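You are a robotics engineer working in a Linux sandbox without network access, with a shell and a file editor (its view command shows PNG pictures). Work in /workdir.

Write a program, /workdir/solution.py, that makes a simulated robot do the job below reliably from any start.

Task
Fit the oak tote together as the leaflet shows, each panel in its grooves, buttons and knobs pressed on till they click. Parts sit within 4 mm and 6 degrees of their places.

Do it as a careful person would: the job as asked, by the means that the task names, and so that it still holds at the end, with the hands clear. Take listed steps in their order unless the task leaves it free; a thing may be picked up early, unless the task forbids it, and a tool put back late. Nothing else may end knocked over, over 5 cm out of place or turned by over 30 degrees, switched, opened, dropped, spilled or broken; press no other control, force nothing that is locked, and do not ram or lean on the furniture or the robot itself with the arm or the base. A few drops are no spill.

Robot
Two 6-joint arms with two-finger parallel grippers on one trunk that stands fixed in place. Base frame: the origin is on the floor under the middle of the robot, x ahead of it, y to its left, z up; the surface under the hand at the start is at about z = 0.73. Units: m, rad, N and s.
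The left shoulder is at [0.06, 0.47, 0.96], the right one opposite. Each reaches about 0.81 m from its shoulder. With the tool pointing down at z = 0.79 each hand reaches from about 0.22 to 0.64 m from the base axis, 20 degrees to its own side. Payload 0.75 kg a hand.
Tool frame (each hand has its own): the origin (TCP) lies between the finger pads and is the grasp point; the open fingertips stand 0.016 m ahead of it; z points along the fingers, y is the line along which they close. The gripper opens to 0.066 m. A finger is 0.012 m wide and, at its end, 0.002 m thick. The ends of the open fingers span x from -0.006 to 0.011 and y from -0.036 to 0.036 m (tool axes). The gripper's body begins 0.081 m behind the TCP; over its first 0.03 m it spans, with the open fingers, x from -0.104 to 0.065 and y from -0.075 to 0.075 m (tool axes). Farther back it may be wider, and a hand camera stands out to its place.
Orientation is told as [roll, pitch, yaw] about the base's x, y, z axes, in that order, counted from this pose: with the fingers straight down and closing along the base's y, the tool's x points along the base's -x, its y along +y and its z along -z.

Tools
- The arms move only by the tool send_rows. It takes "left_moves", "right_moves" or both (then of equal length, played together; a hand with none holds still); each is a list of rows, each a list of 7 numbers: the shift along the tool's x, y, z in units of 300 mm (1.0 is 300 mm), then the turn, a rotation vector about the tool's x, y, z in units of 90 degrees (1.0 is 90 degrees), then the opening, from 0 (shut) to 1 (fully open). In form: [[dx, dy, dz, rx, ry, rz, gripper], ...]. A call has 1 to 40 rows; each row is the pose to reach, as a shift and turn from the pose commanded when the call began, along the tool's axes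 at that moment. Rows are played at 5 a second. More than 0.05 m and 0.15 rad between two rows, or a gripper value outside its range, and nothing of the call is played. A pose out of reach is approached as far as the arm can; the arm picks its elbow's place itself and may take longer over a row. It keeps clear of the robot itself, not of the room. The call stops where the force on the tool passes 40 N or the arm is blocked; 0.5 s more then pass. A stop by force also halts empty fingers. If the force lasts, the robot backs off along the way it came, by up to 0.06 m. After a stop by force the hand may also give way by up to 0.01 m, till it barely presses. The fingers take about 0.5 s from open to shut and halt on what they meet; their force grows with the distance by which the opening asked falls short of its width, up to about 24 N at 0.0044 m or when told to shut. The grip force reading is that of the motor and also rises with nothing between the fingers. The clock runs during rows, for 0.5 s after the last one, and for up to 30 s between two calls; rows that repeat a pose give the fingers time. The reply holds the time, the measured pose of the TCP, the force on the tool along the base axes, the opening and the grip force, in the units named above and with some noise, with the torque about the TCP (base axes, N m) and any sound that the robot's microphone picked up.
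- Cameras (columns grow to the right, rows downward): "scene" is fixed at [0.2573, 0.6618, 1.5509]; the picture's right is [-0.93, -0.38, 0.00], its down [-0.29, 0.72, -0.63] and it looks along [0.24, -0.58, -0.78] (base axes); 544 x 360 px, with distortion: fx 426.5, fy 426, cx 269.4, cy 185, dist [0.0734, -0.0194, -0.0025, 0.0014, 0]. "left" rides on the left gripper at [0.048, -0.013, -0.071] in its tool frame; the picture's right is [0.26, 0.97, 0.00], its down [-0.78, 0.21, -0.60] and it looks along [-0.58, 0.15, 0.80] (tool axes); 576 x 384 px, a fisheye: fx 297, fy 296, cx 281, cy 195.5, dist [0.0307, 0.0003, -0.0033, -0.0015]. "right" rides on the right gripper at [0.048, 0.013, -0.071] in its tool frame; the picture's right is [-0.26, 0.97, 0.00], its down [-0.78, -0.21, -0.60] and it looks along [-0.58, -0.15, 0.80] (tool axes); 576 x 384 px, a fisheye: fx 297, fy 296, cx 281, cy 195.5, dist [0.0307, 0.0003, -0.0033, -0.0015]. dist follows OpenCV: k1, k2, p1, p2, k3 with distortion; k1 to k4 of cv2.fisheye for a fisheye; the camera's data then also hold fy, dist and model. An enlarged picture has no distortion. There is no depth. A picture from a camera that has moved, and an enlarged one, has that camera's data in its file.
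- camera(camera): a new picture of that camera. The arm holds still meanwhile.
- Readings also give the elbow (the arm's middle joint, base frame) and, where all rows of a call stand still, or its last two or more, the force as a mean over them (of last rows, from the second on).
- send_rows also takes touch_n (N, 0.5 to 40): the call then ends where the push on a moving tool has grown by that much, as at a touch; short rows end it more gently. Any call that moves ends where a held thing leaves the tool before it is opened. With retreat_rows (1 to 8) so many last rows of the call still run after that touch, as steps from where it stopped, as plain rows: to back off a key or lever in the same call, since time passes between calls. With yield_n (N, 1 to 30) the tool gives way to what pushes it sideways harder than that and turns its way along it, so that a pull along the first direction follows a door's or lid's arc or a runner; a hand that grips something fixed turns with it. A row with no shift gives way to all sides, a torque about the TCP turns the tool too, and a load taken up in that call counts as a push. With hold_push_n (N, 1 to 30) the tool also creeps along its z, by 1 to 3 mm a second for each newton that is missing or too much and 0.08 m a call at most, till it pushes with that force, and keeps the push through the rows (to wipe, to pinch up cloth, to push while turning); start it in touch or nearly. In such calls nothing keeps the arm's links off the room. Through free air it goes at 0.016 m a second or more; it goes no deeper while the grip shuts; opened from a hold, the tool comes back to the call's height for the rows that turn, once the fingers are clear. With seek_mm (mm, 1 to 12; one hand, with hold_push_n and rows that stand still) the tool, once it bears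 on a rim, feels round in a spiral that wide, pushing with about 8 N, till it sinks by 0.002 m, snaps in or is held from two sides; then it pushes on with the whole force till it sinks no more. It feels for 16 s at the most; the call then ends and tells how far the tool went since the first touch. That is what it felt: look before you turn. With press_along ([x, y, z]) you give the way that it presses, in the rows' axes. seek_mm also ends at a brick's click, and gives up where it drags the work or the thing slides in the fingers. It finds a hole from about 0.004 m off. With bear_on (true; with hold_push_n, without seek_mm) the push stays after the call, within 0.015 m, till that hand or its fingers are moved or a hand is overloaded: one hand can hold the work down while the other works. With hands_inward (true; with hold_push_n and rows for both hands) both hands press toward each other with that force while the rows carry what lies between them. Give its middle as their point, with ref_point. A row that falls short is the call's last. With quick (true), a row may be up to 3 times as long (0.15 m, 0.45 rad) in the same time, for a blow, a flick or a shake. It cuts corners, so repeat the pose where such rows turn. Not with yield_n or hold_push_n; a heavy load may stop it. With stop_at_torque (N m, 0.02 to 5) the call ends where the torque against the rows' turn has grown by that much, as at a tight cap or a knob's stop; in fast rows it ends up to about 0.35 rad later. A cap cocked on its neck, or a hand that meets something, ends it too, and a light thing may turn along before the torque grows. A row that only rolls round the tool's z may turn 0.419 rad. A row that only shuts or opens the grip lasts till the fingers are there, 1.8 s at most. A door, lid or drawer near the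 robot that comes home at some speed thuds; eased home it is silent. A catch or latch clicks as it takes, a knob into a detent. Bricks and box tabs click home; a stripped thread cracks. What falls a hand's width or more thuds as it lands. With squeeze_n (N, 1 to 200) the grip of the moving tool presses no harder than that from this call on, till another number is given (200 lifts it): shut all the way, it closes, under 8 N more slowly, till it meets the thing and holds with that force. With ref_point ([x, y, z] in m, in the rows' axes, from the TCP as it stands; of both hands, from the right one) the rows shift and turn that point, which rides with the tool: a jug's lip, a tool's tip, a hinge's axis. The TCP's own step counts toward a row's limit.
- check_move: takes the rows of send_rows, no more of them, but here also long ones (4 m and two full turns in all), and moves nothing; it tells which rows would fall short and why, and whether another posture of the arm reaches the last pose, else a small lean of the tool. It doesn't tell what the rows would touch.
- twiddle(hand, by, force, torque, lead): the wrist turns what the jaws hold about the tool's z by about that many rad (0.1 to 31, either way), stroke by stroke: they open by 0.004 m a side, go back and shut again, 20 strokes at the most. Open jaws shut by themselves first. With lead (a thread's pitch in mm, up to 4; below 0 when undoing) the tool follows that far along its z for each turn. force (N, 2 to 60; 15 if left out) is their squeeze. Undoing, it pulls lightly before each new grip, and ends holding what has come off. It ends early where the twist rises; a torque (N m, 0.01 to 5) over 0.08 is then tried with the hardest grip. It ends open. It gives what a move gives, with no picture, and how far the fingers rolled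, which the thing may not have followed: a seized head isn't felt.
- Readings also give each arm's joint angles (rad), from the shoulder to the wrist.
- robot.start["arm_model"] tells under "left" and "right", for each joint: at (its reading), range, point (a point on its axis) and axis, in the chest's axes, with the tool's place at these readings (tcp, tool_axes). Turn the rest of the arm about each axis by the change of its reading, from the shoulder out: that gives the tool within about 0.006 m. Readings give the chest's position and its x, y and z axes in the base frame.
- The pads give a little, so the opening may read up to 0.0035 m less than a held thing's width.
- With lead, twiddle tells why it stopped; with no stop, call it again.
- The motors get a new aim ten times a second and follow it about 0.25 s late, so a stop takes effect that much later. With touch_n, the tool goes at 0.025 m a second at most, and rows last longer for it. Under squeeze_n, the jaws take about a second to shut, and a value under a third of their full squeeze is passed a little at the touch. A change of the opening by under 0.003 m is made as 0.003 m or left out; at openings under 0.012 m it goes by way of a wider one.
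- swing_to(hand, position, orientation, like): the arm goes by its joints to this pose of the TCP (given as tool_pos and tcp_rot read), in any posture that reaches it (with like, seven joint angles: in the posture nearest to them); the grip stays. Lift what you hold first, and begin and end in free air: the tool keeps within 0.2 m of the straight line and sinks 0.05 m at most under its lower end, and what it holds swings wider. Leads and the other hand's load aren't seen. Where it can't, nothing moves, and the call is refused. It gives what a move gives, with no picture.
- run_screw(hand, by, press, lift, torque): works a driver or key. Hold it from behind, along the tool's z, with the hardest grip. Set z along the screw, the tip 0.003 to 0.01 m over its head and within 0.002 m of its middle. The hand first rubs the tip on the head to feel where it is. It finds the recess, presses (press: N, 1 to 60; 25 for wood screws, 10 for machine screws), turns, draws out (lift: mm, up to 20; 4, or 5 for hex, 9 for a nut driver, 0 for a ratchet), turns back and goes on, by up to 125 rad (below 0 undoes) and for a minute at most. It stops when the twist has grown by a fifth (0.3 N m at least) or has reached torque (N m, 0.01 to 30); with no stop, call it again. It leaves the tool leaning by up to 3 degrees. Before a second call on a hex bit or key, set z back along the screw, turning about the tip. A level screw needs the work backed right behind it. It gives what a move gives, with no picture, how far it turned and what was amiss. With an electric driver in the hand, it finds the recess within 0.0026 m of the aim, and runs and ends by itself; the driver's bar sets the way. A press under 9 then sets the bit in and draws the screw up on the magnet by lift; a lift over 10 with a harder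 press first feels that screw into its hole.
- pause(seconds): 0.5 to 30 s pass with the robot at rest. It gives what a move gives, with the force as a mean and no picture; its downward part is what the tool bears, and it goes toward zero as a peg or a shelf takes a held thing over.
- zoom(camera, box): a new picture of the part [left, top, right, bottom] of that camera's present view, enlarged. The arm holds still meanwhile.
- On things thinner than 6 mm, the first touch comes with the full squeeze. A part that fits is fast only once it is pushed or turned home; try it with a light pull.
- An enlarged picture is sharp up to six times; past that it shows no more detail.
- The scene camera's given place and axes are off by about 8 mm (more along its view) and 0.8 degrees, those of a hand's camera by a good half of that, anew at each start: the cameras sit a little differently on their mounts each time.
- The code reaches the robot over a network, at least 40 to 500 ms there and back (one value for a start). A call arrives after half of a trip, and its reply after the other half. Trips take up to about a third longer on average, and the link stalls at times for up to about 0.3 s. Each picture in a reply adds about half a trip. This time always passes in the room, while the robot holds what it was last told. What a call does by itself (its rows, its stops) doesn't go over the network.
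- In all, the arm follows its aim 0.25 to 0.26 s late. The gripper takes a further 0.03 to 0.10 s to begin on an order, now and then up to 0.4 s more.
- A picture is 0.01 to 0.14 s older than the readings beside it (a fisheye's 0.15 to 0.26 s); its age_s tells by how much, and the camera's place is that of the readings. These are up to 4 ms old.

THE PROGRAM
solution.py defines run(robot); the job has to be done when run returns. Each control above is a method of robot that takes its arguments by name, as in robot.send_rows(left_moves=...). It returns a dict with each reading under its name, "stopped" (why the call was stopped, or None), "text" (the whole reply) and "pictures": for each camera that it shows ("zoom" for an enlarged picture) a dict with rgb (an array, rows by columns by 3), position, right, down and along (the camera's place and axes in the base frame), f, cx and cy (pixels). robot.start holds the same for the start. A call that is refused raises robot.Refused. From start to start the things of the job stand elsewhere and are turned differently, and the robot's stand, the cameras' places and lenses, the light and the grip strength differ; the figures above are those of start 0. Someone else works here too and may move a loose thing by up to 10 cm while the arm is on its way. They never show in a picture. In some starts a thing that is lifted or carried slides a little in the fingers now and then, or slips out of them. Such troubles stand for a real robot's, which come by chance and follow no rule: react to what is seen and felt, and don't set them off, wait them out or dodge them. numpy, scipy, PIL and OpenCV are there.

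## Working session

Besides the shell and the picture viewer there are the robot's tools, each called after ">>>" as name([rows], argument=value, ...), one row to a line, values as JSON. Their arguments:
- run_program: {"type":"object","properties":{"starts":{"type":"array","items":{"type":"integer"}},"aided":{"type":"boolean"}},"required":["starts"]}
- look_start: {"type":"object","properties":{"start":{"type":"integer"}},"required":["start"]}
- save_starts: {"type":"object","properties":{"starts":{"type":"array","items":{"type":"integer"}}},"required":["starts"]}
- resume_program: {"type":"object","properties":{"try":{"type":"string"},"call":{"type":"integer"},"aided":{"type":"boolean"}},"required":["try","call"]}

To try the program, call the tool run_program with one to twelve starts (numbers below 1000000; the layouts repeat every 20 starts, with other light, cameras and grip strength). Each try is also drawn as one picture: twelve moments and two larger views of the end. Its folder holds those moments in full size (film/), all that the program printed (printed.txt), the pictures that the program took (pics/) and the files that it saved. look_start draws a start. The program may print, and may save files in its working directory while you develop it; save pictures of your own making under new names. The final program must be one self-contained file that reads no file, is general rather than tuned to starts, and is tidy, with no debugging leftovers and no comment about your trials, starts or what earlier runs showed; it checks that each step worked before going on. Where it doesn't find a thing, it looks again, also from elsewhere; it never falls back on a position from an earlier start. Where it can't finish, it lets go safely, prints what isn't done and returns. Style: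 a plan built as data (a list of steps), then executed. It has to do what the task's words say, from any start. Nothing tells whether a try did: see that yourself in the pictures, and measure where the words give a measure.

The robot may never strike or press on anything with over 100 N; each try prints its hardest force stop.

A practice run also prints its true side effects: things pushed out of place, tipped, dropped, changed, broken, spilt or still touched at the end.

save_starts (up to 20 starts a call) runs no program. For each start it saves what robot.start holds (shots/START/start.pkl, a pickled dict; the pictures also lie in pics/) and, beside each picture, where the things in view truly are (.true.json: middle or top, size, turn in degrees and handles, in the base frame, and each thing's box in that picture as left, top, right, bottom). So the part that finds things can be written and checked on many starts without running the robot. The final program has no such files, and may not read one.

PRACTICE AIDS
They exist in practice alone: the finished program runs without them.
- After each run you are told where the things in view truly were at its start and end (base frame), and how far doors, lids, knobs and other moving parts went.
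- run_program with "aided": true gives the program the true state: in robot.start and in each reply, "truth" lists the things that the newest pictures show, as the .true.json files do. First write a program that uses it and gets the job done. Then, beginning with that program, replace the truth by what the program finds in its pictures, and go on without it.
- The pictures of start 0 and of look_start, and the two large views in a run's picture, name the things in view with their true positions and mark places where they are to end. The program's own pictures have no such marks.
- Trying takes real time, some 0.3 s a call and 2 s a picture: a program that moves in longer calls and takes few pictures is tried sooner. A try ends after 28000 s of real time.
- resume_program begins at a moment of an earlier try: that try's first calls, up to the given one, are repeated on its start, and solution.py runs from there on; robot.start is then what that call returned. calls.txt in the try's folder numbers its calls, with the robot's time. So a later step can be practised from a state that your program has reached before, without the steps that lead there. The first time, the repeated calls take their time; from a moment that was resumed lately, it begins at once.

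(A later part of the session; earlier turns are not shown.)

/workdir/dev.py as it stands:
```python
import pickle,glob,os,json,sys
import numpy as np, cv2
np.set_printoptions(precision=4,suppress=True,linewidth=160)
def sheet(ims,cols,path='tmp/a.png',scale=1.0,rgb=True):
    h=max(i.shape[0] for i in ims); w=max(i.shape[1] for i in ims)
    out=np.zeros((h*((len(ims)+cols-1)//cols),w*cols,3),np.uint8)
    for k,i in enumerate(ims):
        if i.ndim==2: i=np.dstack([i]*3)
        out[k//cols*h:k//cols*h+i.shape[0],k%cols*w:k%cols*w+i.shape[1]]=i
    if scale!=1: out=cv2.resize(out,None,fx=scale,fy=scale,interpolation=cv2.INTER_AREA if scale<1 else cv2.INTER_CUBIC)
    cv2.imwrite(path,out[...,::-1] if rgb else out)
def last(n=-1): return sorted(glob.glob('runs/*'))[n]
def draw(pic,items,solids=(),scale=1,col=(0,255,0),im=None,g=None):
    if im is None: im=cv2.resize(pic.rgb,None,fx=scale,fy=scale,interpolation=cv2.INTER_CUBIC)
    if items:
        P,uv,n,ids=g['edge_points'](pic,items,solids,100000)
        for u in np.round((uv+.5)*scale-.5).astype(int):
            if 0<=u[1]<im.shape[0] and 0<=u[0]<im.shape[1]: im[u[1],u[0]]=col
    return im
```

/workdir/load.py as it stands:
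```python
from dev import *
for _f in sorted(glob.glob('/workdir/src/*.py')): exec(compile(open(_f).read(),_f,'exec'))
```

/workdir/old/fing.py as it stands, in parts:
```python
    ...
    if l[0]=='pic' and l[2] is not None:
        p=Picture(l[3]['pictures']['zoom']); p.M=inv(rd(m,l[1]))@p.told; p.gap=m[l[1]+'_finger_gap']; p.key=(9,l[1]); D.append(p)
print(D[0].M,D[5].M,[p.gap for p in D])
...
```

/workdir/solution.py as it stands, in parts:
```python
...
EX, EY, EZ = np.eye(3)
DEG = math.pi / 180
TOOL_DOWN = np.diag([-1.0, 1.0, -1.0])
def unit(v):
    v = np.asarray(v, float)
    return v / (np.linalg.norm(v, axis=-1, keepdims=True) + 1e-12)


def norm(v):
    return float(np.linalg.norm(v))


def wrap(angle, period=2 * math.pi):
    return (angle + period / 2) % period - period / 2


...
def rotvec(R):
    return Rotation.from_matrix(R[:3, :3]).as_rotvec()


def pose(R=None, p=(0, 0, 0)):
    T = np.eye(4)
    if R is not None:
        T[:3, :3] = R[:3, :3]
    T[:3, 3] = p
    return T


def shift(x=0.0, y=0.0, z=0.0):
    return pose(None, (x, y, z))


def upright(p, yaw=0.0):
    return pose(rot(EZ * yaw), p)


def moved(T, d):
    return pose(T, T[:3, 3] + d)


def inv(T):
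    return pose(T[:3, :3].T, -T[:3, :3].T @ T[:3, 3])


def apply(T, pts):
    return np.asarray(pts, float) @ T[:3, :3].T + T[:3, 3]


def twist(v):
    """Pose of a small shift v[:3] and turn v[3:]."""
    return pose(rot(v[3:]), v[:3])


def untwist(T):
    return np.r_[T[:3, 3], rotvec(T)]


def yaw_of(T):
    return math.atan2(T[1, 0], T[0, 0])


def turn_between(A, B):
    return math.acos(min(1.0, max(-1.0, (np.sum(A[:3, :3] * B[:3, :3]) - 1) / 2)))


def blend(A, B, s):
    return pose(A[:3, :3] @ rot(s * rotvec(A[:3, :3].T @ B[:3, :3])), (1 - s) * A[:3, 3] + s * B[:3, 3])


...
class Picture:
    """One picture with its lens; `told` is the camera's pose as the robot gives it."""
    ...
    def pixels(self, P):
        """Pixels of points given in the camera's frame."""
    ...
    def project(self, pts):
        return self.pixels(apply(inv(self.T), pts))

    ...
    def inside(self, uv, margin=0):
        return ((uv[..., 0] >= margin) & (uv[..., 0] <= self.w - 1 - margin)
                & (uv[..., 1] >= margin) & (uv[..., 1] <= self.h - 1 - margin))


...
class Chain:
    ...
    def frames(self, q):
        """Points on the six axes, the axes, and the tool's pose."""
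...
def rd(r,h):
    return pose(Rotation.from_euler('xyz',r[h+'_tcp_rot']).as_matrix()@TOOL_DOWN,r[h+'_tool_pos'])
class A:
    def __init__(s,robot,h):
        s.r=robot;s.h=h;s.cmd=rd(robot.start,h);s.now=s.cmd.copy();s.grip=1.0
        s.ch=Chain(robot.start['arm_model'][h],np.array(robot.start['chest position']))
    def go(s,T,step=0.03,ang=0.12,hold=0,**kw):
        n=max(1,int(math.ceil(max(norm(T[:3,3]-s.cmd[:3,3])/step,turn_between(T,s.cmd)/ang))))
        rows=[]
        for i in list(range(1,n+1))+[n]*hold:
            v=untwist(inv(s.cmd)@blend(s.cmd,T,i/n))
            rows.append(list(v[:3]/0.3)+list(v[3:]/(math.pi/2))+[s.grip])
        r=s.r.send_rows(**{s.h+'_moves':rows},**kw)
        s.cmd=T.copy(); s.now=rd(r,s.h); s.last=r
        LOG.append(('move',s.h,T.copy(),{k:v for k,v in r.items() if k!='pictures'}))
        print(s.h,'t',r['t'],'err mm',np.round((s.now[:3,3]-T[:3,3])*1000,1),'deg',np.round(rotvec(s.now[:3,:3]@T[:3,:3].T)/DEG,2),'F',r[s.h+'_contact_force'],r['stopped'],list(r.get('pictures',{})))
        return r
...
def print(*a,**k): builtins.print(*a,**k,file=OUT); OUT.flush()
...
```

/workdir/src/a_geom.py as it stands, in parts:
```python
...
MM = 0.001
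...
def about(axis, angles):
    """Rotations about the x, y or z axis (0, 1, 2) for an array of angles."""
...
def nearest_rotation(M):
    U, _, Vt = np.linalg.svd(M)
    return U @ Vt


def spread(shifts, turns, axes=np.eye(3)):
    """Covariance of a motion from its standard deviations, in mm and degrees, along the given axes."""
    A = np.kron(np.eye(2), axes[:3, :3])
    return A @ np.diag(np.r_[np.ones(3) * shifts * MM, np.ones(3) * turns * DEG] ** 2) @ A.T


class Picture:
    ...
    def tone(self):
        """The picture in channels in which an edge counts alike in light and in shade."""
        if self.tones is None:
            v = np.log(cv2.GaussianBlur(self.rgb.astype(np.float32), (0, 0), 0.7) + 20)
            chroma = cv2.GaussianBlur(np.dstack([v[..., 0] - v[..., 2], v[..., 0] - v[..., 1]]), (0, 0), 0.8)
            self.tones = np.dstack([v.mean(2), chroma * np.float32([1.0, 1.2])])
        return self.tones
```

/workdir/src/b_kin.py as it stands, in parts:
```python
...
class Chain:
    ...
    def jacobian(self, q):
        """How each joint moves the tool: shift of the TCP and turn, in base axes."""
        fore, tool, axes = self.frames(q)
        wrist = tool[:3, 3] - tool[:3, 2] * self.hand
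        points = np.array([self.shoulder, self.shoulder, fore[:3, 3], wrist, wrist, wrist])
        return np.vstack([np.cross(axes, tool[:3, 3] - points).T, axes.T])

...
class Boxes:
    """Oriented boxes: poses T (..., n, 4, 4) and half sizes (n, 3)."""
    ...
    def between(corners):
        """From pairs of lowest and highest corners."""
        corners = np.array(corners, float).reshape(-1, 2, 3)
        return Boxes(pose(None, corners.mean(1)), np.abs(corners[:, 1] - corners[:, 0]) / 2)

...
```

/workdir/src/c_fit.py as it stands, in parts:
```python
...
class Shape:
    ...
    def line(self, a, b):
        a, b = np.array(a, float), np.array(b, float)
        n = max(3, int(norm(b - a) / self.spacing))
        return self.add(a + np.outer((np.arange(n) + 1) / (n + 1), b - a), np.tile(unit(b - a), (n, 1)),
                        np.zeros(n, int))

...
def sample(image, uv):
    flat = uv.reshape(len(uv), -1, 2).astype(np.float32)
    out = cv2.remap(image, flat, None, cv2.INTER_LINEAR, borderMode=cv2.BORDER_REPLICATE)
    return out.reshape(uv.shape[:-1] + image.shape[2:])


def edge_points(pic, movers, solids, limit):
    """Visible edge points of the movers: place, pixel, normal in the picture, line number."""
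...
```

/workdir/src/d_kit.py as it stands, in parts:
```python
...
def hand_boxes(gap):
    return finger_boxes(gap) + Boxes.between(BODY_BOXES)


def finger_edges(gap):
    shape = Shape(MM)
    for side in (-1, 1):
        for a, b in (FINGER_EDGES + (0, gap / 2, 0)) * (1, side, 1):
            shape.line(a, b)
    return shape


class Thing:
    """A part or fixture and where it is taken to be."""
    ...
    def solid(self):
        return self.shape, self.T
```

```bash
cd /workdir && cat > src/e_arm.py <<'E'


# --------------------------------------------------------------------------------------
# One arm: its calibration, its motions and its camera
# --------------------------------------------------------------------------------------
class Trouble(Exception):
    """A step did not go as planned."""


SAG = np.array([0, 30, 0, 10, 30, 0]) * 1e-3          # rad a joint gives for each metre of lever under the hand
STICK = np.array([1.5, 5, 6, 4, 4, 4]) * 1e-3         # rad a joint trails its command
STICK_LOADED = np.array([0, 13, 0, 0, 0, 0]) * 1e-3   # the same, for each metre of lever


def camera_mount(side):
    axes = np.array([[0.256 * side, -0.7755, -0.577], [0.9667, 0.206 * side, 0.152 * side], [0, -0.5967, 0.8025]])
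    return pose(nearest_rotation(axes), (0.0483, -0.0128 * side, -0.0712))


class Arm:
    """Postures q are joint readings; poses are where the tool truly is, as far as the calibration knows."""

    def __init__(self, robot, name):
        self.robot, self.name, self.side = robot, name, 1 if name == "left" else -1
        self.chain = Chain(robot.start["arm_model"][name], np.array(robot.start["chest position"]))
        self.errors = np.zeros(12)
        self.told_mount = self.mount = camera_mount(self.side)
        self.lens = Picture(robot.start["pictures"][name])
        self.opening = FULL_GAP
        self.held, self.hold = None, None
        self.drive = np.zeros(6)
        self.note(robot.start)
        self.rest()

    def note(self, reply):
        self.reply = reply
        turn = Rotation.from_euler("xyz", reply[self.name + "_tcp_rot"]).as_matrix() @ TOOL_DOWN
        self.q = self.chain.solve(pose(turn, reply[self.name + "_tool_pos"]))
        self.gap = reply[self.name + "_finger_gap"]

    def rest(self):
        """Takes the present posture as the wanted one, after a call that ended on its own terms."""
        self.want = self.q
        self.aim = self.command(self.q)

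    def command(self, q):
        """The pose to ask for so that the joints, with their sag and friction, come to rest at q."""
        lever = -self.chain.jacobian(q)[2]
        return self.chain.tool(q - SAG * lever + (STICK + STICK_LOADED * np.abs(lever)) * self.drive)

    def footing(self):
        return twist(self.errors[:6], self.chain.shoulder)

    def tool(self, q=None):
        return self.footing() @ self.chain.tool((self.q if q is None else q) + self.errors[6:])

    def posture(self, T):
        return self.chain.solve(inv(self.footing()) @ T) - self.errors[6:]

    def room(self, T):
        return self.chain.room(self.posture(T))

    def boxes(self, q, gap=None, load=True):
        fore, tool, _ = self.chain.frames(q + self.errors[6:])
        hand = hand_boxes(max(self.gap, self.opening) if gap is None else gap)
        if load and self.held:
            hand += self.held.shape.bulk.at(self.hold)
        return hand.at(self.footing() @ tool) + FOREARM.at(self.footing() @ fore)

    def send(self, aims, **options):
        """Plays commanded poses, one a row, and tells why the call was stopped, if it was."""
        steps = inv(self.aim) @ np.array(aims)
        rows = np.column_stack([steps[:, :3, 3] / 0.3, rotvec(steps) / (math.pi / 2),
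                                np.full(len(steps), self.opening / FULL_GAP)])
        self.note(self.robot.send_rows(**{self.name + "_moves": rows.tolist()}, **options))
        self.aim = aims[-1]
        if self.held:
            self.held.T = self.tool() @ self.hold
        if self.reply["stopped"] or "hold_push_n" in options:
            self.rest()
        return self.reply["stopped"]

    def follow(self, path, pace=0.035, learn=0.5, **options):
        """Runs through the postures with a soft start and a softer end; `pace` is the longest row."""
        path = np.vstack([self.want, path])
        T = self.chain.tool(path)
        lengths = np.maximum(np.linalg.norm(np.diff(T[:, :3, 3], axis=0), axis=1), 0.3 * turn_between(T[1:], T[:-1]))
        run = np.r_[0, np.cumsum(np.maximum(lengths, 0.25 * np.abs(np.diff(path, axis=0)).max(1)) + 1e-9)]
        done, aims = 0.0, []
        while done < run[-1]:
            done = min(run[-1], done + min(pace, 6 * MM + done, 0.45 * (run[-1] - done) + 0.6 * MM))
            q = np.array([np.interp(done, run, path[:, j]) for j in range(6)])
            self.drive = np.clip(self.drive + (q - self.want) / 2e-3, -1, 1)
            self.want = q
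            aims.append(self.command(q))
        aims.append(aims[-1])
        for part in np.array_split(np.array(aims), -(-len(aims) // 40)):
            if self.send(part, **options):
                return self.reply["stopped"]
        self.learn(learn)
        return None

    def learn(self, gain):
        """Puts a share of the miss down to the commanded pose, so that the next motion makes up for it."""
        wanted, reached = self.chain.tool(self.want), self.chain.tool(self.q)
        self.aim = twist(gain * untwist(reached @ inv(wanted), wanted[:3, 3]), wanted[:3, 3]) @ self.aim

    def straight(self, *poses):
        """Postures along straight lines from the wanted pose through the given ones."""
        out, last = [], self.tool(self.want)
        for T in poses:
            n = 1 + int(max(norm(T[:3, 3] - last[:3, 3]) / 0.008, turn_between(T, last) / 0.04))
            out += [blend(last, T, (k + 1) / n) for k in range(n)]
            last = T
        return self.posture(np.array(out))

    def slide(self, *poses, pace=0.012, **options):
        path = self.straight(*poses)
        if self.chain.room(path).min() < -0.12 or np.abs(np.diff(np.vstack([self.want, path]), axis=0)).max() > 0.6:
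            raise Trouble(f"the {self.name} hand cannot go straight there")
        return self.follow(path, pace, **options)

    def settle(self, T, along, tolerance=0.5 * MM, tries=4):
        """Comes to rest at T with every joint taken up the way it turns when the tool goes on `along`."""
        q = self.posture(T)
        rates = (self.posture(moved(T, along * MM)) - q) / MM
        back = q - rates * 8 * MM - np.sign(rates) * np.array([4, 6, 10, 12, 12, 12]) * 1e-3
        for _ in range(tries):
            self.follow(np.array([back, q]), 0.008, learn=0)
            miss = untwist(self.tool() @ inv(T), T[:3, 3])
            across = miss[:3] - along * (miss[:3] @ along)
            if norm(across) < tolerance and abs(miss[:3] @ along) < 3 * tolerance and norm(miss[3:]) < 0.8 * DEG:
                break
            self.learn(0.9)

    def grip(self, opening, rows=4, **options):
        self.opening = float(np.clip(opening, 0, FULL_GAP))
        return self.send([self.aim] * rows, **options)

    def picture(self, point=None, size=0.0):
        """A whole picture, or an enlarged one that spans `size` metres about a point."""
        if point is None:
            data = self.robot.camera(camera=self.name)["pictures"][self.name]
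        else:
            d = apply(inv(self.tool() @ self.mount), point)
            d[2] = max(d[2], 0.5 * norm(d))
            half = min(size / 2 * norm(d) / d[2] ** 2, 1.1)
            ends = self.lens.pixels([[d[0] / d[2] + u * half, d[1] / d[2], 1] for u in (-1, 1)])
            left = int(np.clip(ends[0, 0], 0, self.lens.w - 100))
            right = int(np.clip(ends[1, 0], left + 100, self.lens.w))
            row = int(np.clip(ends[:, 1].mean(), 12, self.lens.h - 12))
            data = self.robot.zoom(camera=self.name, box=[left, row - 10, right, row + 10])["pictures"]["zoom"]
        pic = Picture(data)
        pic.arm, pic.gap, pic.q = self, self.gap, self.chain.solve(pic.told @ inv(self.told_mount))
        self.correct(pic)
        if self.held:
            self.held.T = self.tool(pic.q) @ self.hold
        return pic

    def correct(self, pic):
        pic.T = self.tool(pic.q) @ self.mount
        pic.screens = [(FINGERS[k], inv(self.mount) @ shift(y=(k - 0.5) * pic.gap)) for k in (0, 1)]

    def find_mount(self, pics):
        """Finds where the camera sits on the hand from the fingers' edges in its pictures."""
        for pic in pics:
            pic.T, pic.screens = self.told_mount, []
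        found = Fit(pics, [(finger_edges(pics[0].gap), np.eye(4))], [], self.told_mount[:3, 3], spread(3.5, 0.5), 200)
        self.mount = inv(found.motion) @ self.told_mount
        for pic in pics:
            self.correct(pic)
        return found


def lever_to(start, end):
    """Turns a twist about one point into the same twist about another."""
    A = np.eye(6)
    A[:3, 3:] = np.cross(np.eye(3), end - start).T
    return A


class Calibration:
    """Finds both arms' errors and the base board's place from sightings of the board."""

    def __init__(self, arms, base):
        self.arms, self.base, self.sightings = arms, base, []

    def add(self, pic, found, seen):
        tcp = pic.arm.tool(pic.q)[:3, 3]
        A = lever_to(found.pivot, tcp)
        cov = A @ np.linalg.inv(found.info + np.linalg.inv(spread(50, 10))) @ A.T + spread(0.25, 0.06)
        self.sightings.append((pic.arm, pic.q, inv(pic.T) @ seen, np.linalg.inv(cov)))

    def solve(self, rounds=1):
        deviations = np.r_[[6 * MM] * 3, 0.4 * DEG, 0.4 * DEG, 0.2 * DEG, [0.7 * DEG] * 3, 2 * DEG, 2.5 * DEG, 4 * DEG]
        prior = np.r_[deviations, deviations, 1, 1, 1, 1] ** -2.0
        for _ in range(rounds):
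            H, g = np.diag(prior), -prior * np.r_[self.arms[0].errors, self.arms[1].errors, np.zeros(4)]
            for arm, q, seen, info in self.sightings:
                tool, k = arm.tool(q), 12 * self.arms.index(arm)
                r = untwist(tool @ arm.mount @ seen @ inv(self.base.T), tool[:3, 3])
                J = np.zeros((6, 28))
                J[:, k:k + 6] = lever_to(arm.chain.shoulder, tool[:3, 3])
                J[:, k + 6:k + 12] = arm.chain.jacobian(q + arm.errors[6:])
                J[:, 24:] = -lever_to(self.base.T[:3, 3], tool[:3, 3])[:, [0, 1, 2, 5]]
                W = J.T @ info / (1 + r @ info @ r / 30) ** (0.5 if rounds > 1 else 1)
                H += W @ J
                g -= W @ r
            step = np.linalg.solve(H, g)
            for k, arm in enumerate(self.arms):
                arm.errors = arm.errors + step[12 * k:12 * k + 12]
            self.base.T = upright(self.base.T[:3, 3] + step[24:27], yaw_of(self.base.T) + step[27])
        self.cov = np.linalg.inv(H)

    def doubt(self, arm, q, point):
        """Covariance of the board's place, about a point, as this arm's camera will see it."""
        k, J = 12 * self.arms.index(arm), np.zeros((6, 28))
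        J[:, k:k + 6] = lever_to(arm.chain.shoulder, point)
        J[:, k + 6:k + 12] = lever_to(arm.tool(q)[:3, 3], point) @ arm.chain.jacobian(q + arm.errors[6:])
        J[:, 24:] = -lever_to(self.base.T[:3, 3], point)[:, [0, 1, 2, 5]]
        return J @ self.cov @ J.T
E
cat > src/f_room.py <<'E'


# --------------------------------------------------------------------------------------
# The room: what stands where, and ways through it
# --------------------------------------------------------------------------------------
TABLE = 0.73
UP = EZ


class Room:
    def __init__(self, robot):
        self.arms = [Arm(robot, "left"), Arm(robot, "right")]
        self.things = []
        self.furniture = Boxes.between([[(0.2, -1, 0), (1.2, 1, TABLE + 0.21)], [(0.66, -1, 0), (1.2, 1, 1.1)]])

    def other(self, arm):
        return self.arms[arm is self.arms[0]]

    def all(self, kind):
        return [thing for thing in self.things if thing.kind == kind]

    def standing(self, without=()):
        return [thing for thing in self.things if thing not in without and all(thing is not a.held for a in self.arms)]

    def obstacles(self, arm=None, without=()):
        """All that `arm` must keep clear of; with no arm, all but the robot."""
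        boxes = self.furniture
        for thing in self.standing(without):
            boxes += thing.shape.bulk.at(thing.T)
        if arm:
            other = self.other(arm)
            boxes += other.boxes(other.q, load=other.held not in without)
        return boxes

    def solids(self, without=()):
        return [thing.solid() for thing in self.things if thing not in without]

    def raised(self, arm, q, height):
        """A posture with the hand that much higher, drawn in as far as its reach demands."""
        T = arm.tool(q)
        inward = unit((arm.chain.shoulder - T[:3, 3]) * (1, 1, 0))
        options = arm.posture(moved(T, UP * height + np.outer([0, 0.02, 0.04, 0.07, 0.1, 0.15], inward)))
        fit = (arm.chain.room(options) > 0) & (np.abs(options - q).max(1) < 1.5)
        return options[fit.argmax()] if fit.any() else q

    def route(self, arm, goal, margin=0.016):
        """Postures that lead to the goal with the margin kept, or as much of it as the ends allow."""
        start, obstacles = arm.want, self.obstacles(arm)
        ends = arm.boxes(np.array([start, goal])).gap(obstacles)
        heights = (0.03, 0.07, 0.12, 0.18)
        firsts = [start] + [self.raised(arm, start, h) for h in heights]
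        lasts = [goal] + [self.raised(arm, goal, h) for h in heights]
        ways = [np.array([start, a, b, goal]) for a in firsts for b in lasts]
        rng, middle = np.random.default_rng(0), self.raised(arm, (start + goal) / 2, 0.12)
        for _ in range(60):
            via = middle + rng.normal(size=6) * (0.3, 0.25, 0.25, 0.4, 0.3, 0.4)
            if arm.chain.room(via) > 0:
                ways.append(np.array([start, firsts[rng.integers(4)], via, lasts[rng.integers(4)], goal]))
        weights = np.array([0.6, 0.6, 0.45, 0.2, 0.25, 0.12])
        lengths = [np.linalg.norm(np.diff(way, axis=0) * weights, axis=1) for way in ways]
        best, best_lack = None, 1.0
        for k in np.argsort([part.sum() for part in lengths]):
            run = np.r_[0, np.cumsum(lengths[k] + 1e-9)]
            at = np.linspace(0, run[-1], 2 + int(run[-1] / 0.01))
            path = np.column_stack([np.interp(at, run, ways[k][:, j]) for j in range(6)])
            needed = np.minimum(margin, np.minimum(ends[0] + 0.2 * at, ends[1] + 0.2 * at[::-1]) - MM)
            lack = (needed - arm.boxes(path).gap(obstacles, margin)).max()
            if lack < best_lack:
                best, best_lack = path, lack
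            if lack <= 0:
                break
        if best_lack > 0.4 * margin:
            raise Trouble(f"no free way for the {arm.name} hand")
        return best

    def go(self, arm, T):
        if arm.room(T) < -0.05:
            raise Trouble(f"out of the {arm.name} hand's reach")
        stopped = arm.follow(self.route(arm, arm.posture(T)))
        if stopped:
            raise Trouble(f"the {arm.name} hand was stopped: {stopped}")

    def park(self, arm):
        T = pose(about(2, -0.3 * arm.side) @ TOOL_DOWN, (0.3, 0.47 * arm.side, 1.05))
        if norm(arm.tool()[:3, 3] - T[:3, 3]) > 0.03:
            self.go(arm, T)

    def viewpoint(self, arm, target, distance, heading, tilt, roll=0.0):
        """The free tool pose nearest to the wish from which the camera looks at the target."""
        grid = np.array(list(itertools.product((0, 0.03, 0.06, 0.1, 0.15, 0.2), np.arange(-6, 7) * 15 * DEG,
                                               np.arange(-3, 6) * 10 * DEG)))
        sight = about(2, heading + grid[:, 1]) @ about(1, -(tilt + grid[:, 2])) @ TOOL_DOWN @ about(2, roll)
        R = sight @ about(1, 12 * DEG)
        T = pose(R, target - sight[:, :, 2] * (distance + grid[:, :1]) - R @ arm.mount[:3, 3])
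        q = arm.posture(T)
        cost = np.sum((grid / (0.06, 30 * DEG, 15 * DEG)) ** 2, 1)
        order = [k for k in np.argsort(cost) if arm.chain.room(q[k]) > 0.1]
        obstacles = self.obstacles(arm)
        for part in np.array_split(order, 1 + len(order) // 30):
            free = part[arm.boxes(q[part]).gap(obstacles) > 0.025] if len(part) else []
            if len(free):
                return T[free[0]]
        return None
E
cat > src/g_find.py <<'E'


# --------------------------------------------------------------------------------------
# Finding the base board, and calibrating the arms on it
# --------------------------------------------------------------------------------------
def board_guesses(pic):
    """Places of the base board that fit the dark spots in a picture to its six holes."""
    z = TABLE + MAT + BOARD
    xy = np.stack(np.meshgrid(np.arange(0.2, 0.85, 1.5 * MM), np.arange(-0.6, 0.6, 1.5 * MM), indexing="ij"), -1)
    uv = pic.project(np.dstack([xy, np.full(xy.shape[:2], z)]))
    light = sample(pic.tone()[..., 0], uv)
    dark = cv2.blur(cv2.morphologyEx(light, cv2.MORPH_BLACKHAT, np.ones((13, 13), np.uint8)), (7, 7))
    peaks = (dark == cv2.dilate(dark, np.ones((15, 15), np.uint8))) & (dark > 0.25) & pic.inside(uv, 4)
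    spots = (xy[peaks] @ (1, 1j))[np.argsort(-dark[peaks])[:40]]
    holes = np.array(HOLES) @ (1, 1j)
    guesses = []
    for a, b in itertools.permutations(spots, 2):
        if abs(abs(b - a) / PITCH - 1) < 0.1:
            for i, j in ((0, 1), (0, 3), (1, 4), (1, 2)):
                turn = (b - a) / (holes[j] - holes[i])
                centre = a - holes[i] * turn
                misses = np.abs((centre + holes * turn)[:, None] - spots).min(1)
                guesses.append((np.maximum(1 - (misses / (12 * MM)) ** 2, 0).sum(), centre, turn))
    kept = []
    for votes, centre, turn in sorted(guesses, key=lambda g: -g[0]):
        if votes > 3.3 and len(kept) < 3 and all(abs(centre - T[:2, 3] @ (1, 1j)) > 0.03 for T in kept):
            kept.append(upright((centre.real, centre.imag, z), wrap(np.angle(turn), math.pi)))
    return kept


def sight_board(pic):
    """The fit of the base board in a picture from an uncalibrated camera, and its pose there."""
    fits = [(Fit([pic], [(SHAPES["base"], T)], [], T[:3, 3], spread((5, 5, 12), (2.5, 2.5, 2)), 200), T)
            for T in board_guesses(pic)]
    found, T = max(fits, key=lambda f: f[0].support, default=(None, None))
    return (found, found.motion @ T) if found and found.score > 0.4 and found.support > 18 else (None, None)
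E
cat > x_dbg.py <<'E'
import builtins, pickle, time
OUT=open('out.txt','w')
def say(*a,**k): builtins.print(*a,**k,file=OUT); OUT.flush()
np.set_printoptions(precision=1,suppress=True,linewidth=200)
def tw(v): return np.r_[v[:3]*1e3,v[3:]/DEG]
NSH=[0]
def show(name,pic,movers,solids=()):
    im=pic.rgb.copy()
    for col,m in zip([(0,255,0),(0,255,255),(255,0,255),(255,255,0)]*9,movers):
        P,uv,n,ids=edge_points(pic,[m],[x for x in movers if x is not m]+list(solids),100000)
        u=np.round(uv).astype(int); im[u[:,1],u[:,0]]=col
    NSH[0]+=1; cv2.putText(im,f'{NSH[0]} {name}',(4,16),0,.55,(255,255,255),1)
    cv2.imwrite(f'v{NSH[0]:03d}.jpg',im[...,::-1],[1,92])
E
cat > x_cal.py <<'E'
def run(robot):
    room=Room(robot); MOV=[]
    oldf=Arm.follow
    def follow(s,*a,**k):
        r=oldf(s,*a,**{**k,'learn':0}); MOV.append((s.name,s.want,s.q,s.drive,s.chain.solve(s.aim),-s.chain.jacobian(s.q)[2])); return r
    Arm.follow=follow
    pics=[]; cal=None
    for arm in room.arms:
        room.park(arm)
        T=arm.chain.tool(arm.q); e=Rotation.from_matrix(T[:3,:3]@TOOL_DOWN).as_euler('xyz')
        arm.note(robot.swing_to(hand=arm.name,position=T[:3,3].tolist(),orientation=e.tolist(),like=arm.reply[arm.name+'_joint angles'])); arm.want=arm.q; arm.aim=T
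    target=np.array([.48,-.05,.76])
    for arm in room.arms:
        s=arm.side; mine=[]
        for d,hd,ti,ro in [(.36,-30,20,0),(.33,0,25,25),(.3,-80,35,-20),(.3,-45,45,30),(.3,-10,45,-35),(.28,-60,10,0)]:
            T=room.viewpoint(arm,target,d,hd*s*DEG,ti*DEG,ro*s*DEG)
            if T is None: say('no view'); continue
            room.go(arm,T); pic=arm.picture(target,.42); mine.append(pic)
            if len(mine)==1:
                extra=arm.picture(apply(arm.tool(),[0,0,0]),.11); f=arm.find_mount([pic,extra]); say('mount',tw(f.twist),round(f.score,2),np.sqrt(np.diag(f.cov))*1e3)
            t0=time.time(); f,seen=sight_board(pic)
            say(arm.name,T[:3,3]*1e3,arm.q/DEG,'miss',tw(untwist(arm.tool()@inv(T),T[:3,3])),'f',pic.f[0],time.time()-t0)
            if f:
                if cal is None:
                    base=Thing('base',upright(seen[:3,3],yaw_of(seen))); cal=Calibration(room.arms,base)
                say('  seen',tw(untwist(seen@inv(base.T),base.T[:3,3])),round(f.score,2),round(f.support))
                show('base',pic,[(base.shape,seen)]); cal.add(pic,f,seen); cal.solve(6); target=base.T[:3,3]
        pics+=mine
        f=arm.find_mount(mine); say('mount',tw(f.twist),round(f.score,2),np.sqrt(np.diag(f.cov))*1e3)
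        rng=np.random.default_rng(1)
        for i in range(22):
            T=room.viewpoint(arm,np.array([rng.uniform(.35,.65),rng.uniform(-.1,.4)*s,.85]),.17,rng.uniform(-90,0)*s*DEG,rng.uniform(0,60)*DEG)
            if T is not None: room.go(arm,T)
        room.park(arm)
    cal.solve(6)
    for arm in room.arms: say(arm.name,tw(arm.errors[:6]),arm.errors[6:]/DEG)
    say('base',base.T[:3,3]*1e3,yaw_of(base.T)/DEG)
    for arm,q,seen,info in cal.sightings:
        tool=arm.tool(q); r=untwist(tool@arm.mount@seen@inv(base.T),tool[:3,3]); say(tw(r)*[1,1,1,10,10,10],round(r@info@r,1),tw(np.sqrt(np.diag(np.linalg.inv(info))))*[1,1,1,10,10,10])
    pickle.dump(MOV,open('mov.pkl','wb'))
E
cat > mk.sh <<'E'
#!/bin/bash
cd /workdir; cat src/*.py "$@" > solution.py; python -m py_compile solution.py; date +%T
E
cat > vs.py <<'E'
# usage: vs.py run|-1 cols scale n1 n2 ... (or a-b): sheet of the overlay pictures
from dev import *
run=sys.argv[1]; run=last(int(run)) if run[0]=='-' else sorted(glob.glob(f'runs/{run}*'))[0]
ns=[]
for a in sys.argv[4:]:
    ns+=list(range(int(a.split('-')[0]),int(a.split('-')[-1])+1))
ims=[cv2.imread(f'{run}/v{n:03d}.jpg') for n in ns if os.path.exists(f'{run}/v{n:03d}.jpg')]
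sheet(ims,int(sys.argv[2]),scale=float(sys.argv[3]),rgb=False)
E
chmod +x mk.sh; ./mk.sh x_dbg.py x_cal.py
```

```text
23:46:01
```

>>> run_program(starts=[0])

```text
start 0: the program ran to its end; ended at 278 s after 76 calls; force stops 0; side effects: none; picture: runs/009_start0/film.png
truly, at the start (base frame, m): corner post middle [0.591, 0.397, 0.787], turned -169.0 degrees; corner post middle [0.593, 0.229, 0.787], turned 108.0 degrees; corner post middle [0.356, 0.16, 0.787], turned -177.0 degrees; corner post middle [0.533, 0.177, 0.787], turned -68.0 degrees; tall post middle [0.52, 0.225, 0.835], turned -90.0 degrees; tall post middle [0.52, 0.291, 0.835], turned -90.0 degrees; ply panel middle [0.335, -0.23, 0.778], turned -90.0 degrees; ply panel middle [0.381, -0.23, 0.778], turned -90.0 degrees; ply panel middle [0.427, -0.23, 0.778], turned -90.0 degrees; ply panel middle [0.473, -0.23, 0.778], turned -90.0 degrees; ply panel middle [0.519, -0.23, 0.778], turned -90.0 degrees; ply panel middle [0.565, -0.23, 0.778], turned -90.0 degrees; carrying bar middle [0.307, -0.034, 0.749], turned 59.0 degrees; red button middle [0.274, 0.323, 0.746], turned -153.0 degrees; red button middle [0.631, 0.167, 0.748], turned -100.0 degrees; red button middle [0.379, 0.342, 0.748], turned -111.0 degrees
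truly, at the end (base frame, m): corner post middle [0.591, 0.397, 0.787], turned -169.0 degrees; corner post middle [0.593, 0.229, 0.787], turned 108.0 degrees; corner post middle [0.356, 0.16, 0.787], turned -177.0 degrees; corner post middle [0.533, 0.177, 0.787], turned -68.0 degrees; tall post middle [0.52, 0.225, 0.835], turned -90.0 degrees; tall post middle [0.52, 0.291, 0.835], turned -90.0 degrees; ply panel middle [0.335, -0.23, 0.778], turned -90.0 degrees; ply panel middle [0.381, -0.23, 0.778], turned -90.0 degrees; ply panel middle [0.427, -0.23, 0.778], turned -90.0 degrees; ply panel middle [0.473, -0.23, 0.778], turned -90.0 degrees; ply panel middle [0.519, -0.23, 0.778], turned -90.0 degrees; ply panel middle [0.565, -0.23, 0.778], turned -90.0 degrees; carrying bar middle [0.307, -0.034, 0.749], turned 59.0 degrees; red button middle [0.274, 0.323, 0.746], turned -153.0 degrees; red button middle [0.631, 0.167, 0.748], turned -100.0 degrees; red button middle [0.379, 0.342, 0.748], turned -111.0 degrees
```

```bash
cd /workdir; cat $(ls -d runs/* | tail -1)/out.txt | cut -c1-300; python vs.py -1 4 .7 1-12
```

```text
mount [-0.6  2.7 -2.4  0.1  0.1  0.4] 0.88 [0.2 0.3 0.2 2.4 3.  1.9]
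left [ 389.4   17.1 1019. ] [56.7 31.  55.4 -8.3 78.1 27.7] miss [ 1.1  1.8 -4.2  0.4  0.2  0.4] f 397.4 0.20859694480895996
  seen [ 0.   0.   0.   1.6  0.6 -0. ] 0.82 75
left [ 411.2   23.2 1002.8] [ 56.5  42.7  37.9 -13.4  94.2  15.4] miss [-0.8  0.6 -4.3  0.4  0.2 -0. ] f 365.5 0.3523890972137451
  seen [-3.3  0.6 -1.6 -0.   0.8 -0.3] 0.81 78
left [ 495.7  100.6 1000.5] [ 36.2  44.5  35.2  13.1  95.  -27.3] miss [-2.4 -0.1 -4.8  0.7  0.6 -0. ] f 369.0 0.18400788307189941
  seen [ 0.3 -0.7  2.1 -0.2  0.  -0.1] 0.86 80
left [ 390.9  106.6 1012.3] [ 51.3  11.3  89.5  -9.3  57.5 -22.4] miss [-0.3  1.4 -5.   0.5  0.4  0.2] f 402.1 0.5132083892822266
  seen [ 0.3  0.2 -0.7 -0.1 -0.2 -0.1] 0.77 74
left [ 347.6   72.1 1000.4] [ 60.   12.7  90.1 -16.1  58.6  84.8] miss [-0.8  3.  -6.   1.   0.5  0. ] f 391.5 0.5742390155792236
  seen [-0.5 -0.7 -0.2 -0.  -0.  -0. ] 0.83 79
left [475.9  64.7 988.2] [ 43.7  48.1  29.5   3.4  96.5 -20.6] miss [-1.4  0.1 -4.7  0.5  0.7  0.1] f 344.8 0.5270638465881348
  seen [ 0.  -0.   0.4  0.1  0.2 -0. ] 0.84 73
mount [-0.5  2.8 -2.4  0.1 -0.   0.4] 0.87 [0.2 0.2 0.1 2.  2.4 1.4]
mount [-1.  -1.5  1.7 -0.   0.1 -0.1] 0.88 [0.2 0.3 0.2 2.3 2.9 1.8]
right [ 396.   -51.8 1017.3] [53.8 24.8 66.  -7.6 73.1 24.9] miss [ 1.  -1.5 -4.7 -0.4  0.1 -0. ] f 397.8 0.3437628746032715
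  seen [ 1.  -2.8  3.1  1.  -1.1 -4.8] 0.81 78
right [ 348.1   13.2 1006.7] [ 68.3  42.1  39.9 -25.8  92.9  46.4] miss [-0.8 -0.7 -3.9 -0.7  0.2  0.2] f 401.3 0.6307861804962158
  seen [ 0.   0.1 -1.1 -0.  -0.1  0.2] 0.82 72
right [466.3 -72.8 995.2] [42.  37.5 48.7  7.5 82.7  0.5] miss [-1.8 -0.3 -5.9 -0.7  0.5 -0.1] f 369.0 0.19475173950195312
  seen [ 0.1  0.3  0.2 -0.2  0.3  0. ] 0.82 72
right [ 384.4  -77.6 1007.8] [ 55.   14.9  85.  -13.1  57.3  -9.3] miss [ 0.5 -0.9 -4.3 -0.6  0.6 -0. ] f 403.4 0.3240077495574951
  seen [ 0.6  0.2 -0.1  0.1 -0.1 -0. ] 0.77 71
right [343.  -43.6 998. ] [ 63.1  16.7  84.5 -19.7  58.6  97.2] miss [ 0.6 -2.7 -3.5 -0.6  0.1 -0.1] f 393.1 0.4356498718261719
  seen [-0.9  0.5 -0.1  0.1  0.1  0.1] 0.82 80
right [441.9 -82.8 999.8] [ 44.6  25.7  68.1   3.5  68.8 -11.6] miss [-2.   0.2 -4.  -0.5  0.6 -0. ] f 382.0 0.3381681442260742
  seen [-0.1 -0.  -0.3  0.  -0.1 -0. ] 0.78 81
mount [-0.9 -1.6  1.6 -0.1  0.1 -0.1] 0.89 [0.2 0.2 0.1 1.9 2.3 1.4]
left [-3.5 -0.9  0.5 -0.4  0.2 -0. ] [ 0.4  0.2 -0.4 -1.4 -0.6  4.7]
right [ 3.5  0.9 -0.5  0.4  0.3 -0. ] [-0.4 -0.1 -0.1  1.2  1.2 -5.2]
base [479.8  11.5 759.4] 0.0836067797061185
[-0.3 -0.3  0.   0.7 -0.2  0.2] 0.5 [0.8 1.  0.5 1.8 1.9 0.9]
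[ 0.1 -0.1 -0.   0.7 -0.   0.4] 0.7 [0.8 0.9 0.4 1.9 1.9 0.9]
[ 0.8 -0.1  0.3  0.4  2.2  0. ] 1.1 [1.3 0.7 0.5 1.6 2.9 0.8]
[-0.1  0.4 -0.8 -0.6 -1.8 -0.1] 3.4 [0.9 0.7 0.7 1.5 2.1 0.9]
[-0.4 -0.4 -0.4 -0.4  0.1 -0.4] 4.8 [0.6 0.9 0.6 1.7 1.5 1.1]
[ 0.7 -0.3  0.4  0.6  1.5 -0.1] 0.9 [1.2 0.8 0.5 1.8 2.8 0.8]
[-0.3  0.2  0.2 -0.7 -0.2 -0.3] 0.8 [0.9 0.9 0.7 1.8 2.  0.9]
[ 0.   0.2 -0.  -0.8 -0.3 -0.2] 0.8 [0.7 1.1 0.5 2.  1.7 1.1]
[ 0.7  0.3  0.4 -0.7  1.5  0.3] 0.8 [1.1 0.7 0.6 1.8 2.7 0.8]
[ 0.1 -0.1 -0.4  0.5 -1.5 -0.5] 3.8 [0.9 0.7 0.7 1.5 2.2 0.9]
[-0.2  0.2  0.1  0.1  1.2  0.3] 4.7 [0.6 0.9 0.6 1.7 1.6 1. ]
[-0.5 -0.1 -0.3  0.3 -1.1 -0.1] 0.4 [0.9 0.6 0.6 1.5 2.2 0.8]
```

```bash
cd /workdir && export OMP_NUM_THREADS=1 OPENBLAS_NUM_THREADS=1; python - <<'E'
from load import *
np.set_printoptions(precision=1)
M=pickle.load(open(last()+'/mov.pkl','rb'))[2:]
W,Q,D,C,L=(np.array([m[k] for m in M]) for k in range(1,6))
print((Q-W).mean(0)*1e3,(Q-W).std(0)*1e3)
im=np.full((600,1800,3),255,np.uint8)
for j in range(6):
    X=np.column_stack([np.ones(len(M)),L[:,j],D[:,j],D[:,j]*np.abs(L[:,j])]); y=(Q-C)[:,j]*1e3
    w=np.linalg.lstsq(X,y,rcond=None)[0]; print(j,w,np.std(y-X@w))
    for l,e,d,m in zip(L[:,j],y,D[:,j],M):
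        x=(l-L[:,j].min())/(np.ptp(L[:,j])+1e-9) if j not in(0,5) else np.random.rand()
        cv2.circle(im,(int(j*300+10+280*x),int(400-e*8)),4,(0,0,255) if d>0 else (255,0,0),-1 if m[0]=='left' else 1)
    cv2.putText(im,f'{L[:,j].min():.2f}..{L[:,j].max():.2f}',(j*300+10,20),0,.6,(0,0,0))
for y in range(-20,51,10): cv2.line(im,(0,400-y*8),(1800,400-y*8),(200,200,200) if y else (0,0,0))
cv2.imwrite('tmp/a.png',im)
E
tail -3 $(ls -d runs/* | tail -1)/calls.txt | cut -c1-300
```

```text
[ 0.3  3.3  6.2 -0.7  1.1 -0.4] [2.9 4.1 6.3 3.7 4.8 4.8]
0 [ 0.2  0.  -3.4  0. ] 2.2331717722229074
1 [ -9.4  55.3  -6.3 -10.9] 3.246060547671582
2 [ 24.2 -53.4 -17.3  35.3] 5.848149803563931
3 [  -0.6  -39.2   -2.3 -108.5] 3.3962216908382534
4 [ -0.2  55.5  -2.1 -23.5] 4.671137137522513
5 [-0.4 -0.  -4.4 -0. ] 4.759668014530556
74 269.0 s send_rows
75 272.2 s send_rows
76 278.1 s send_rows
```

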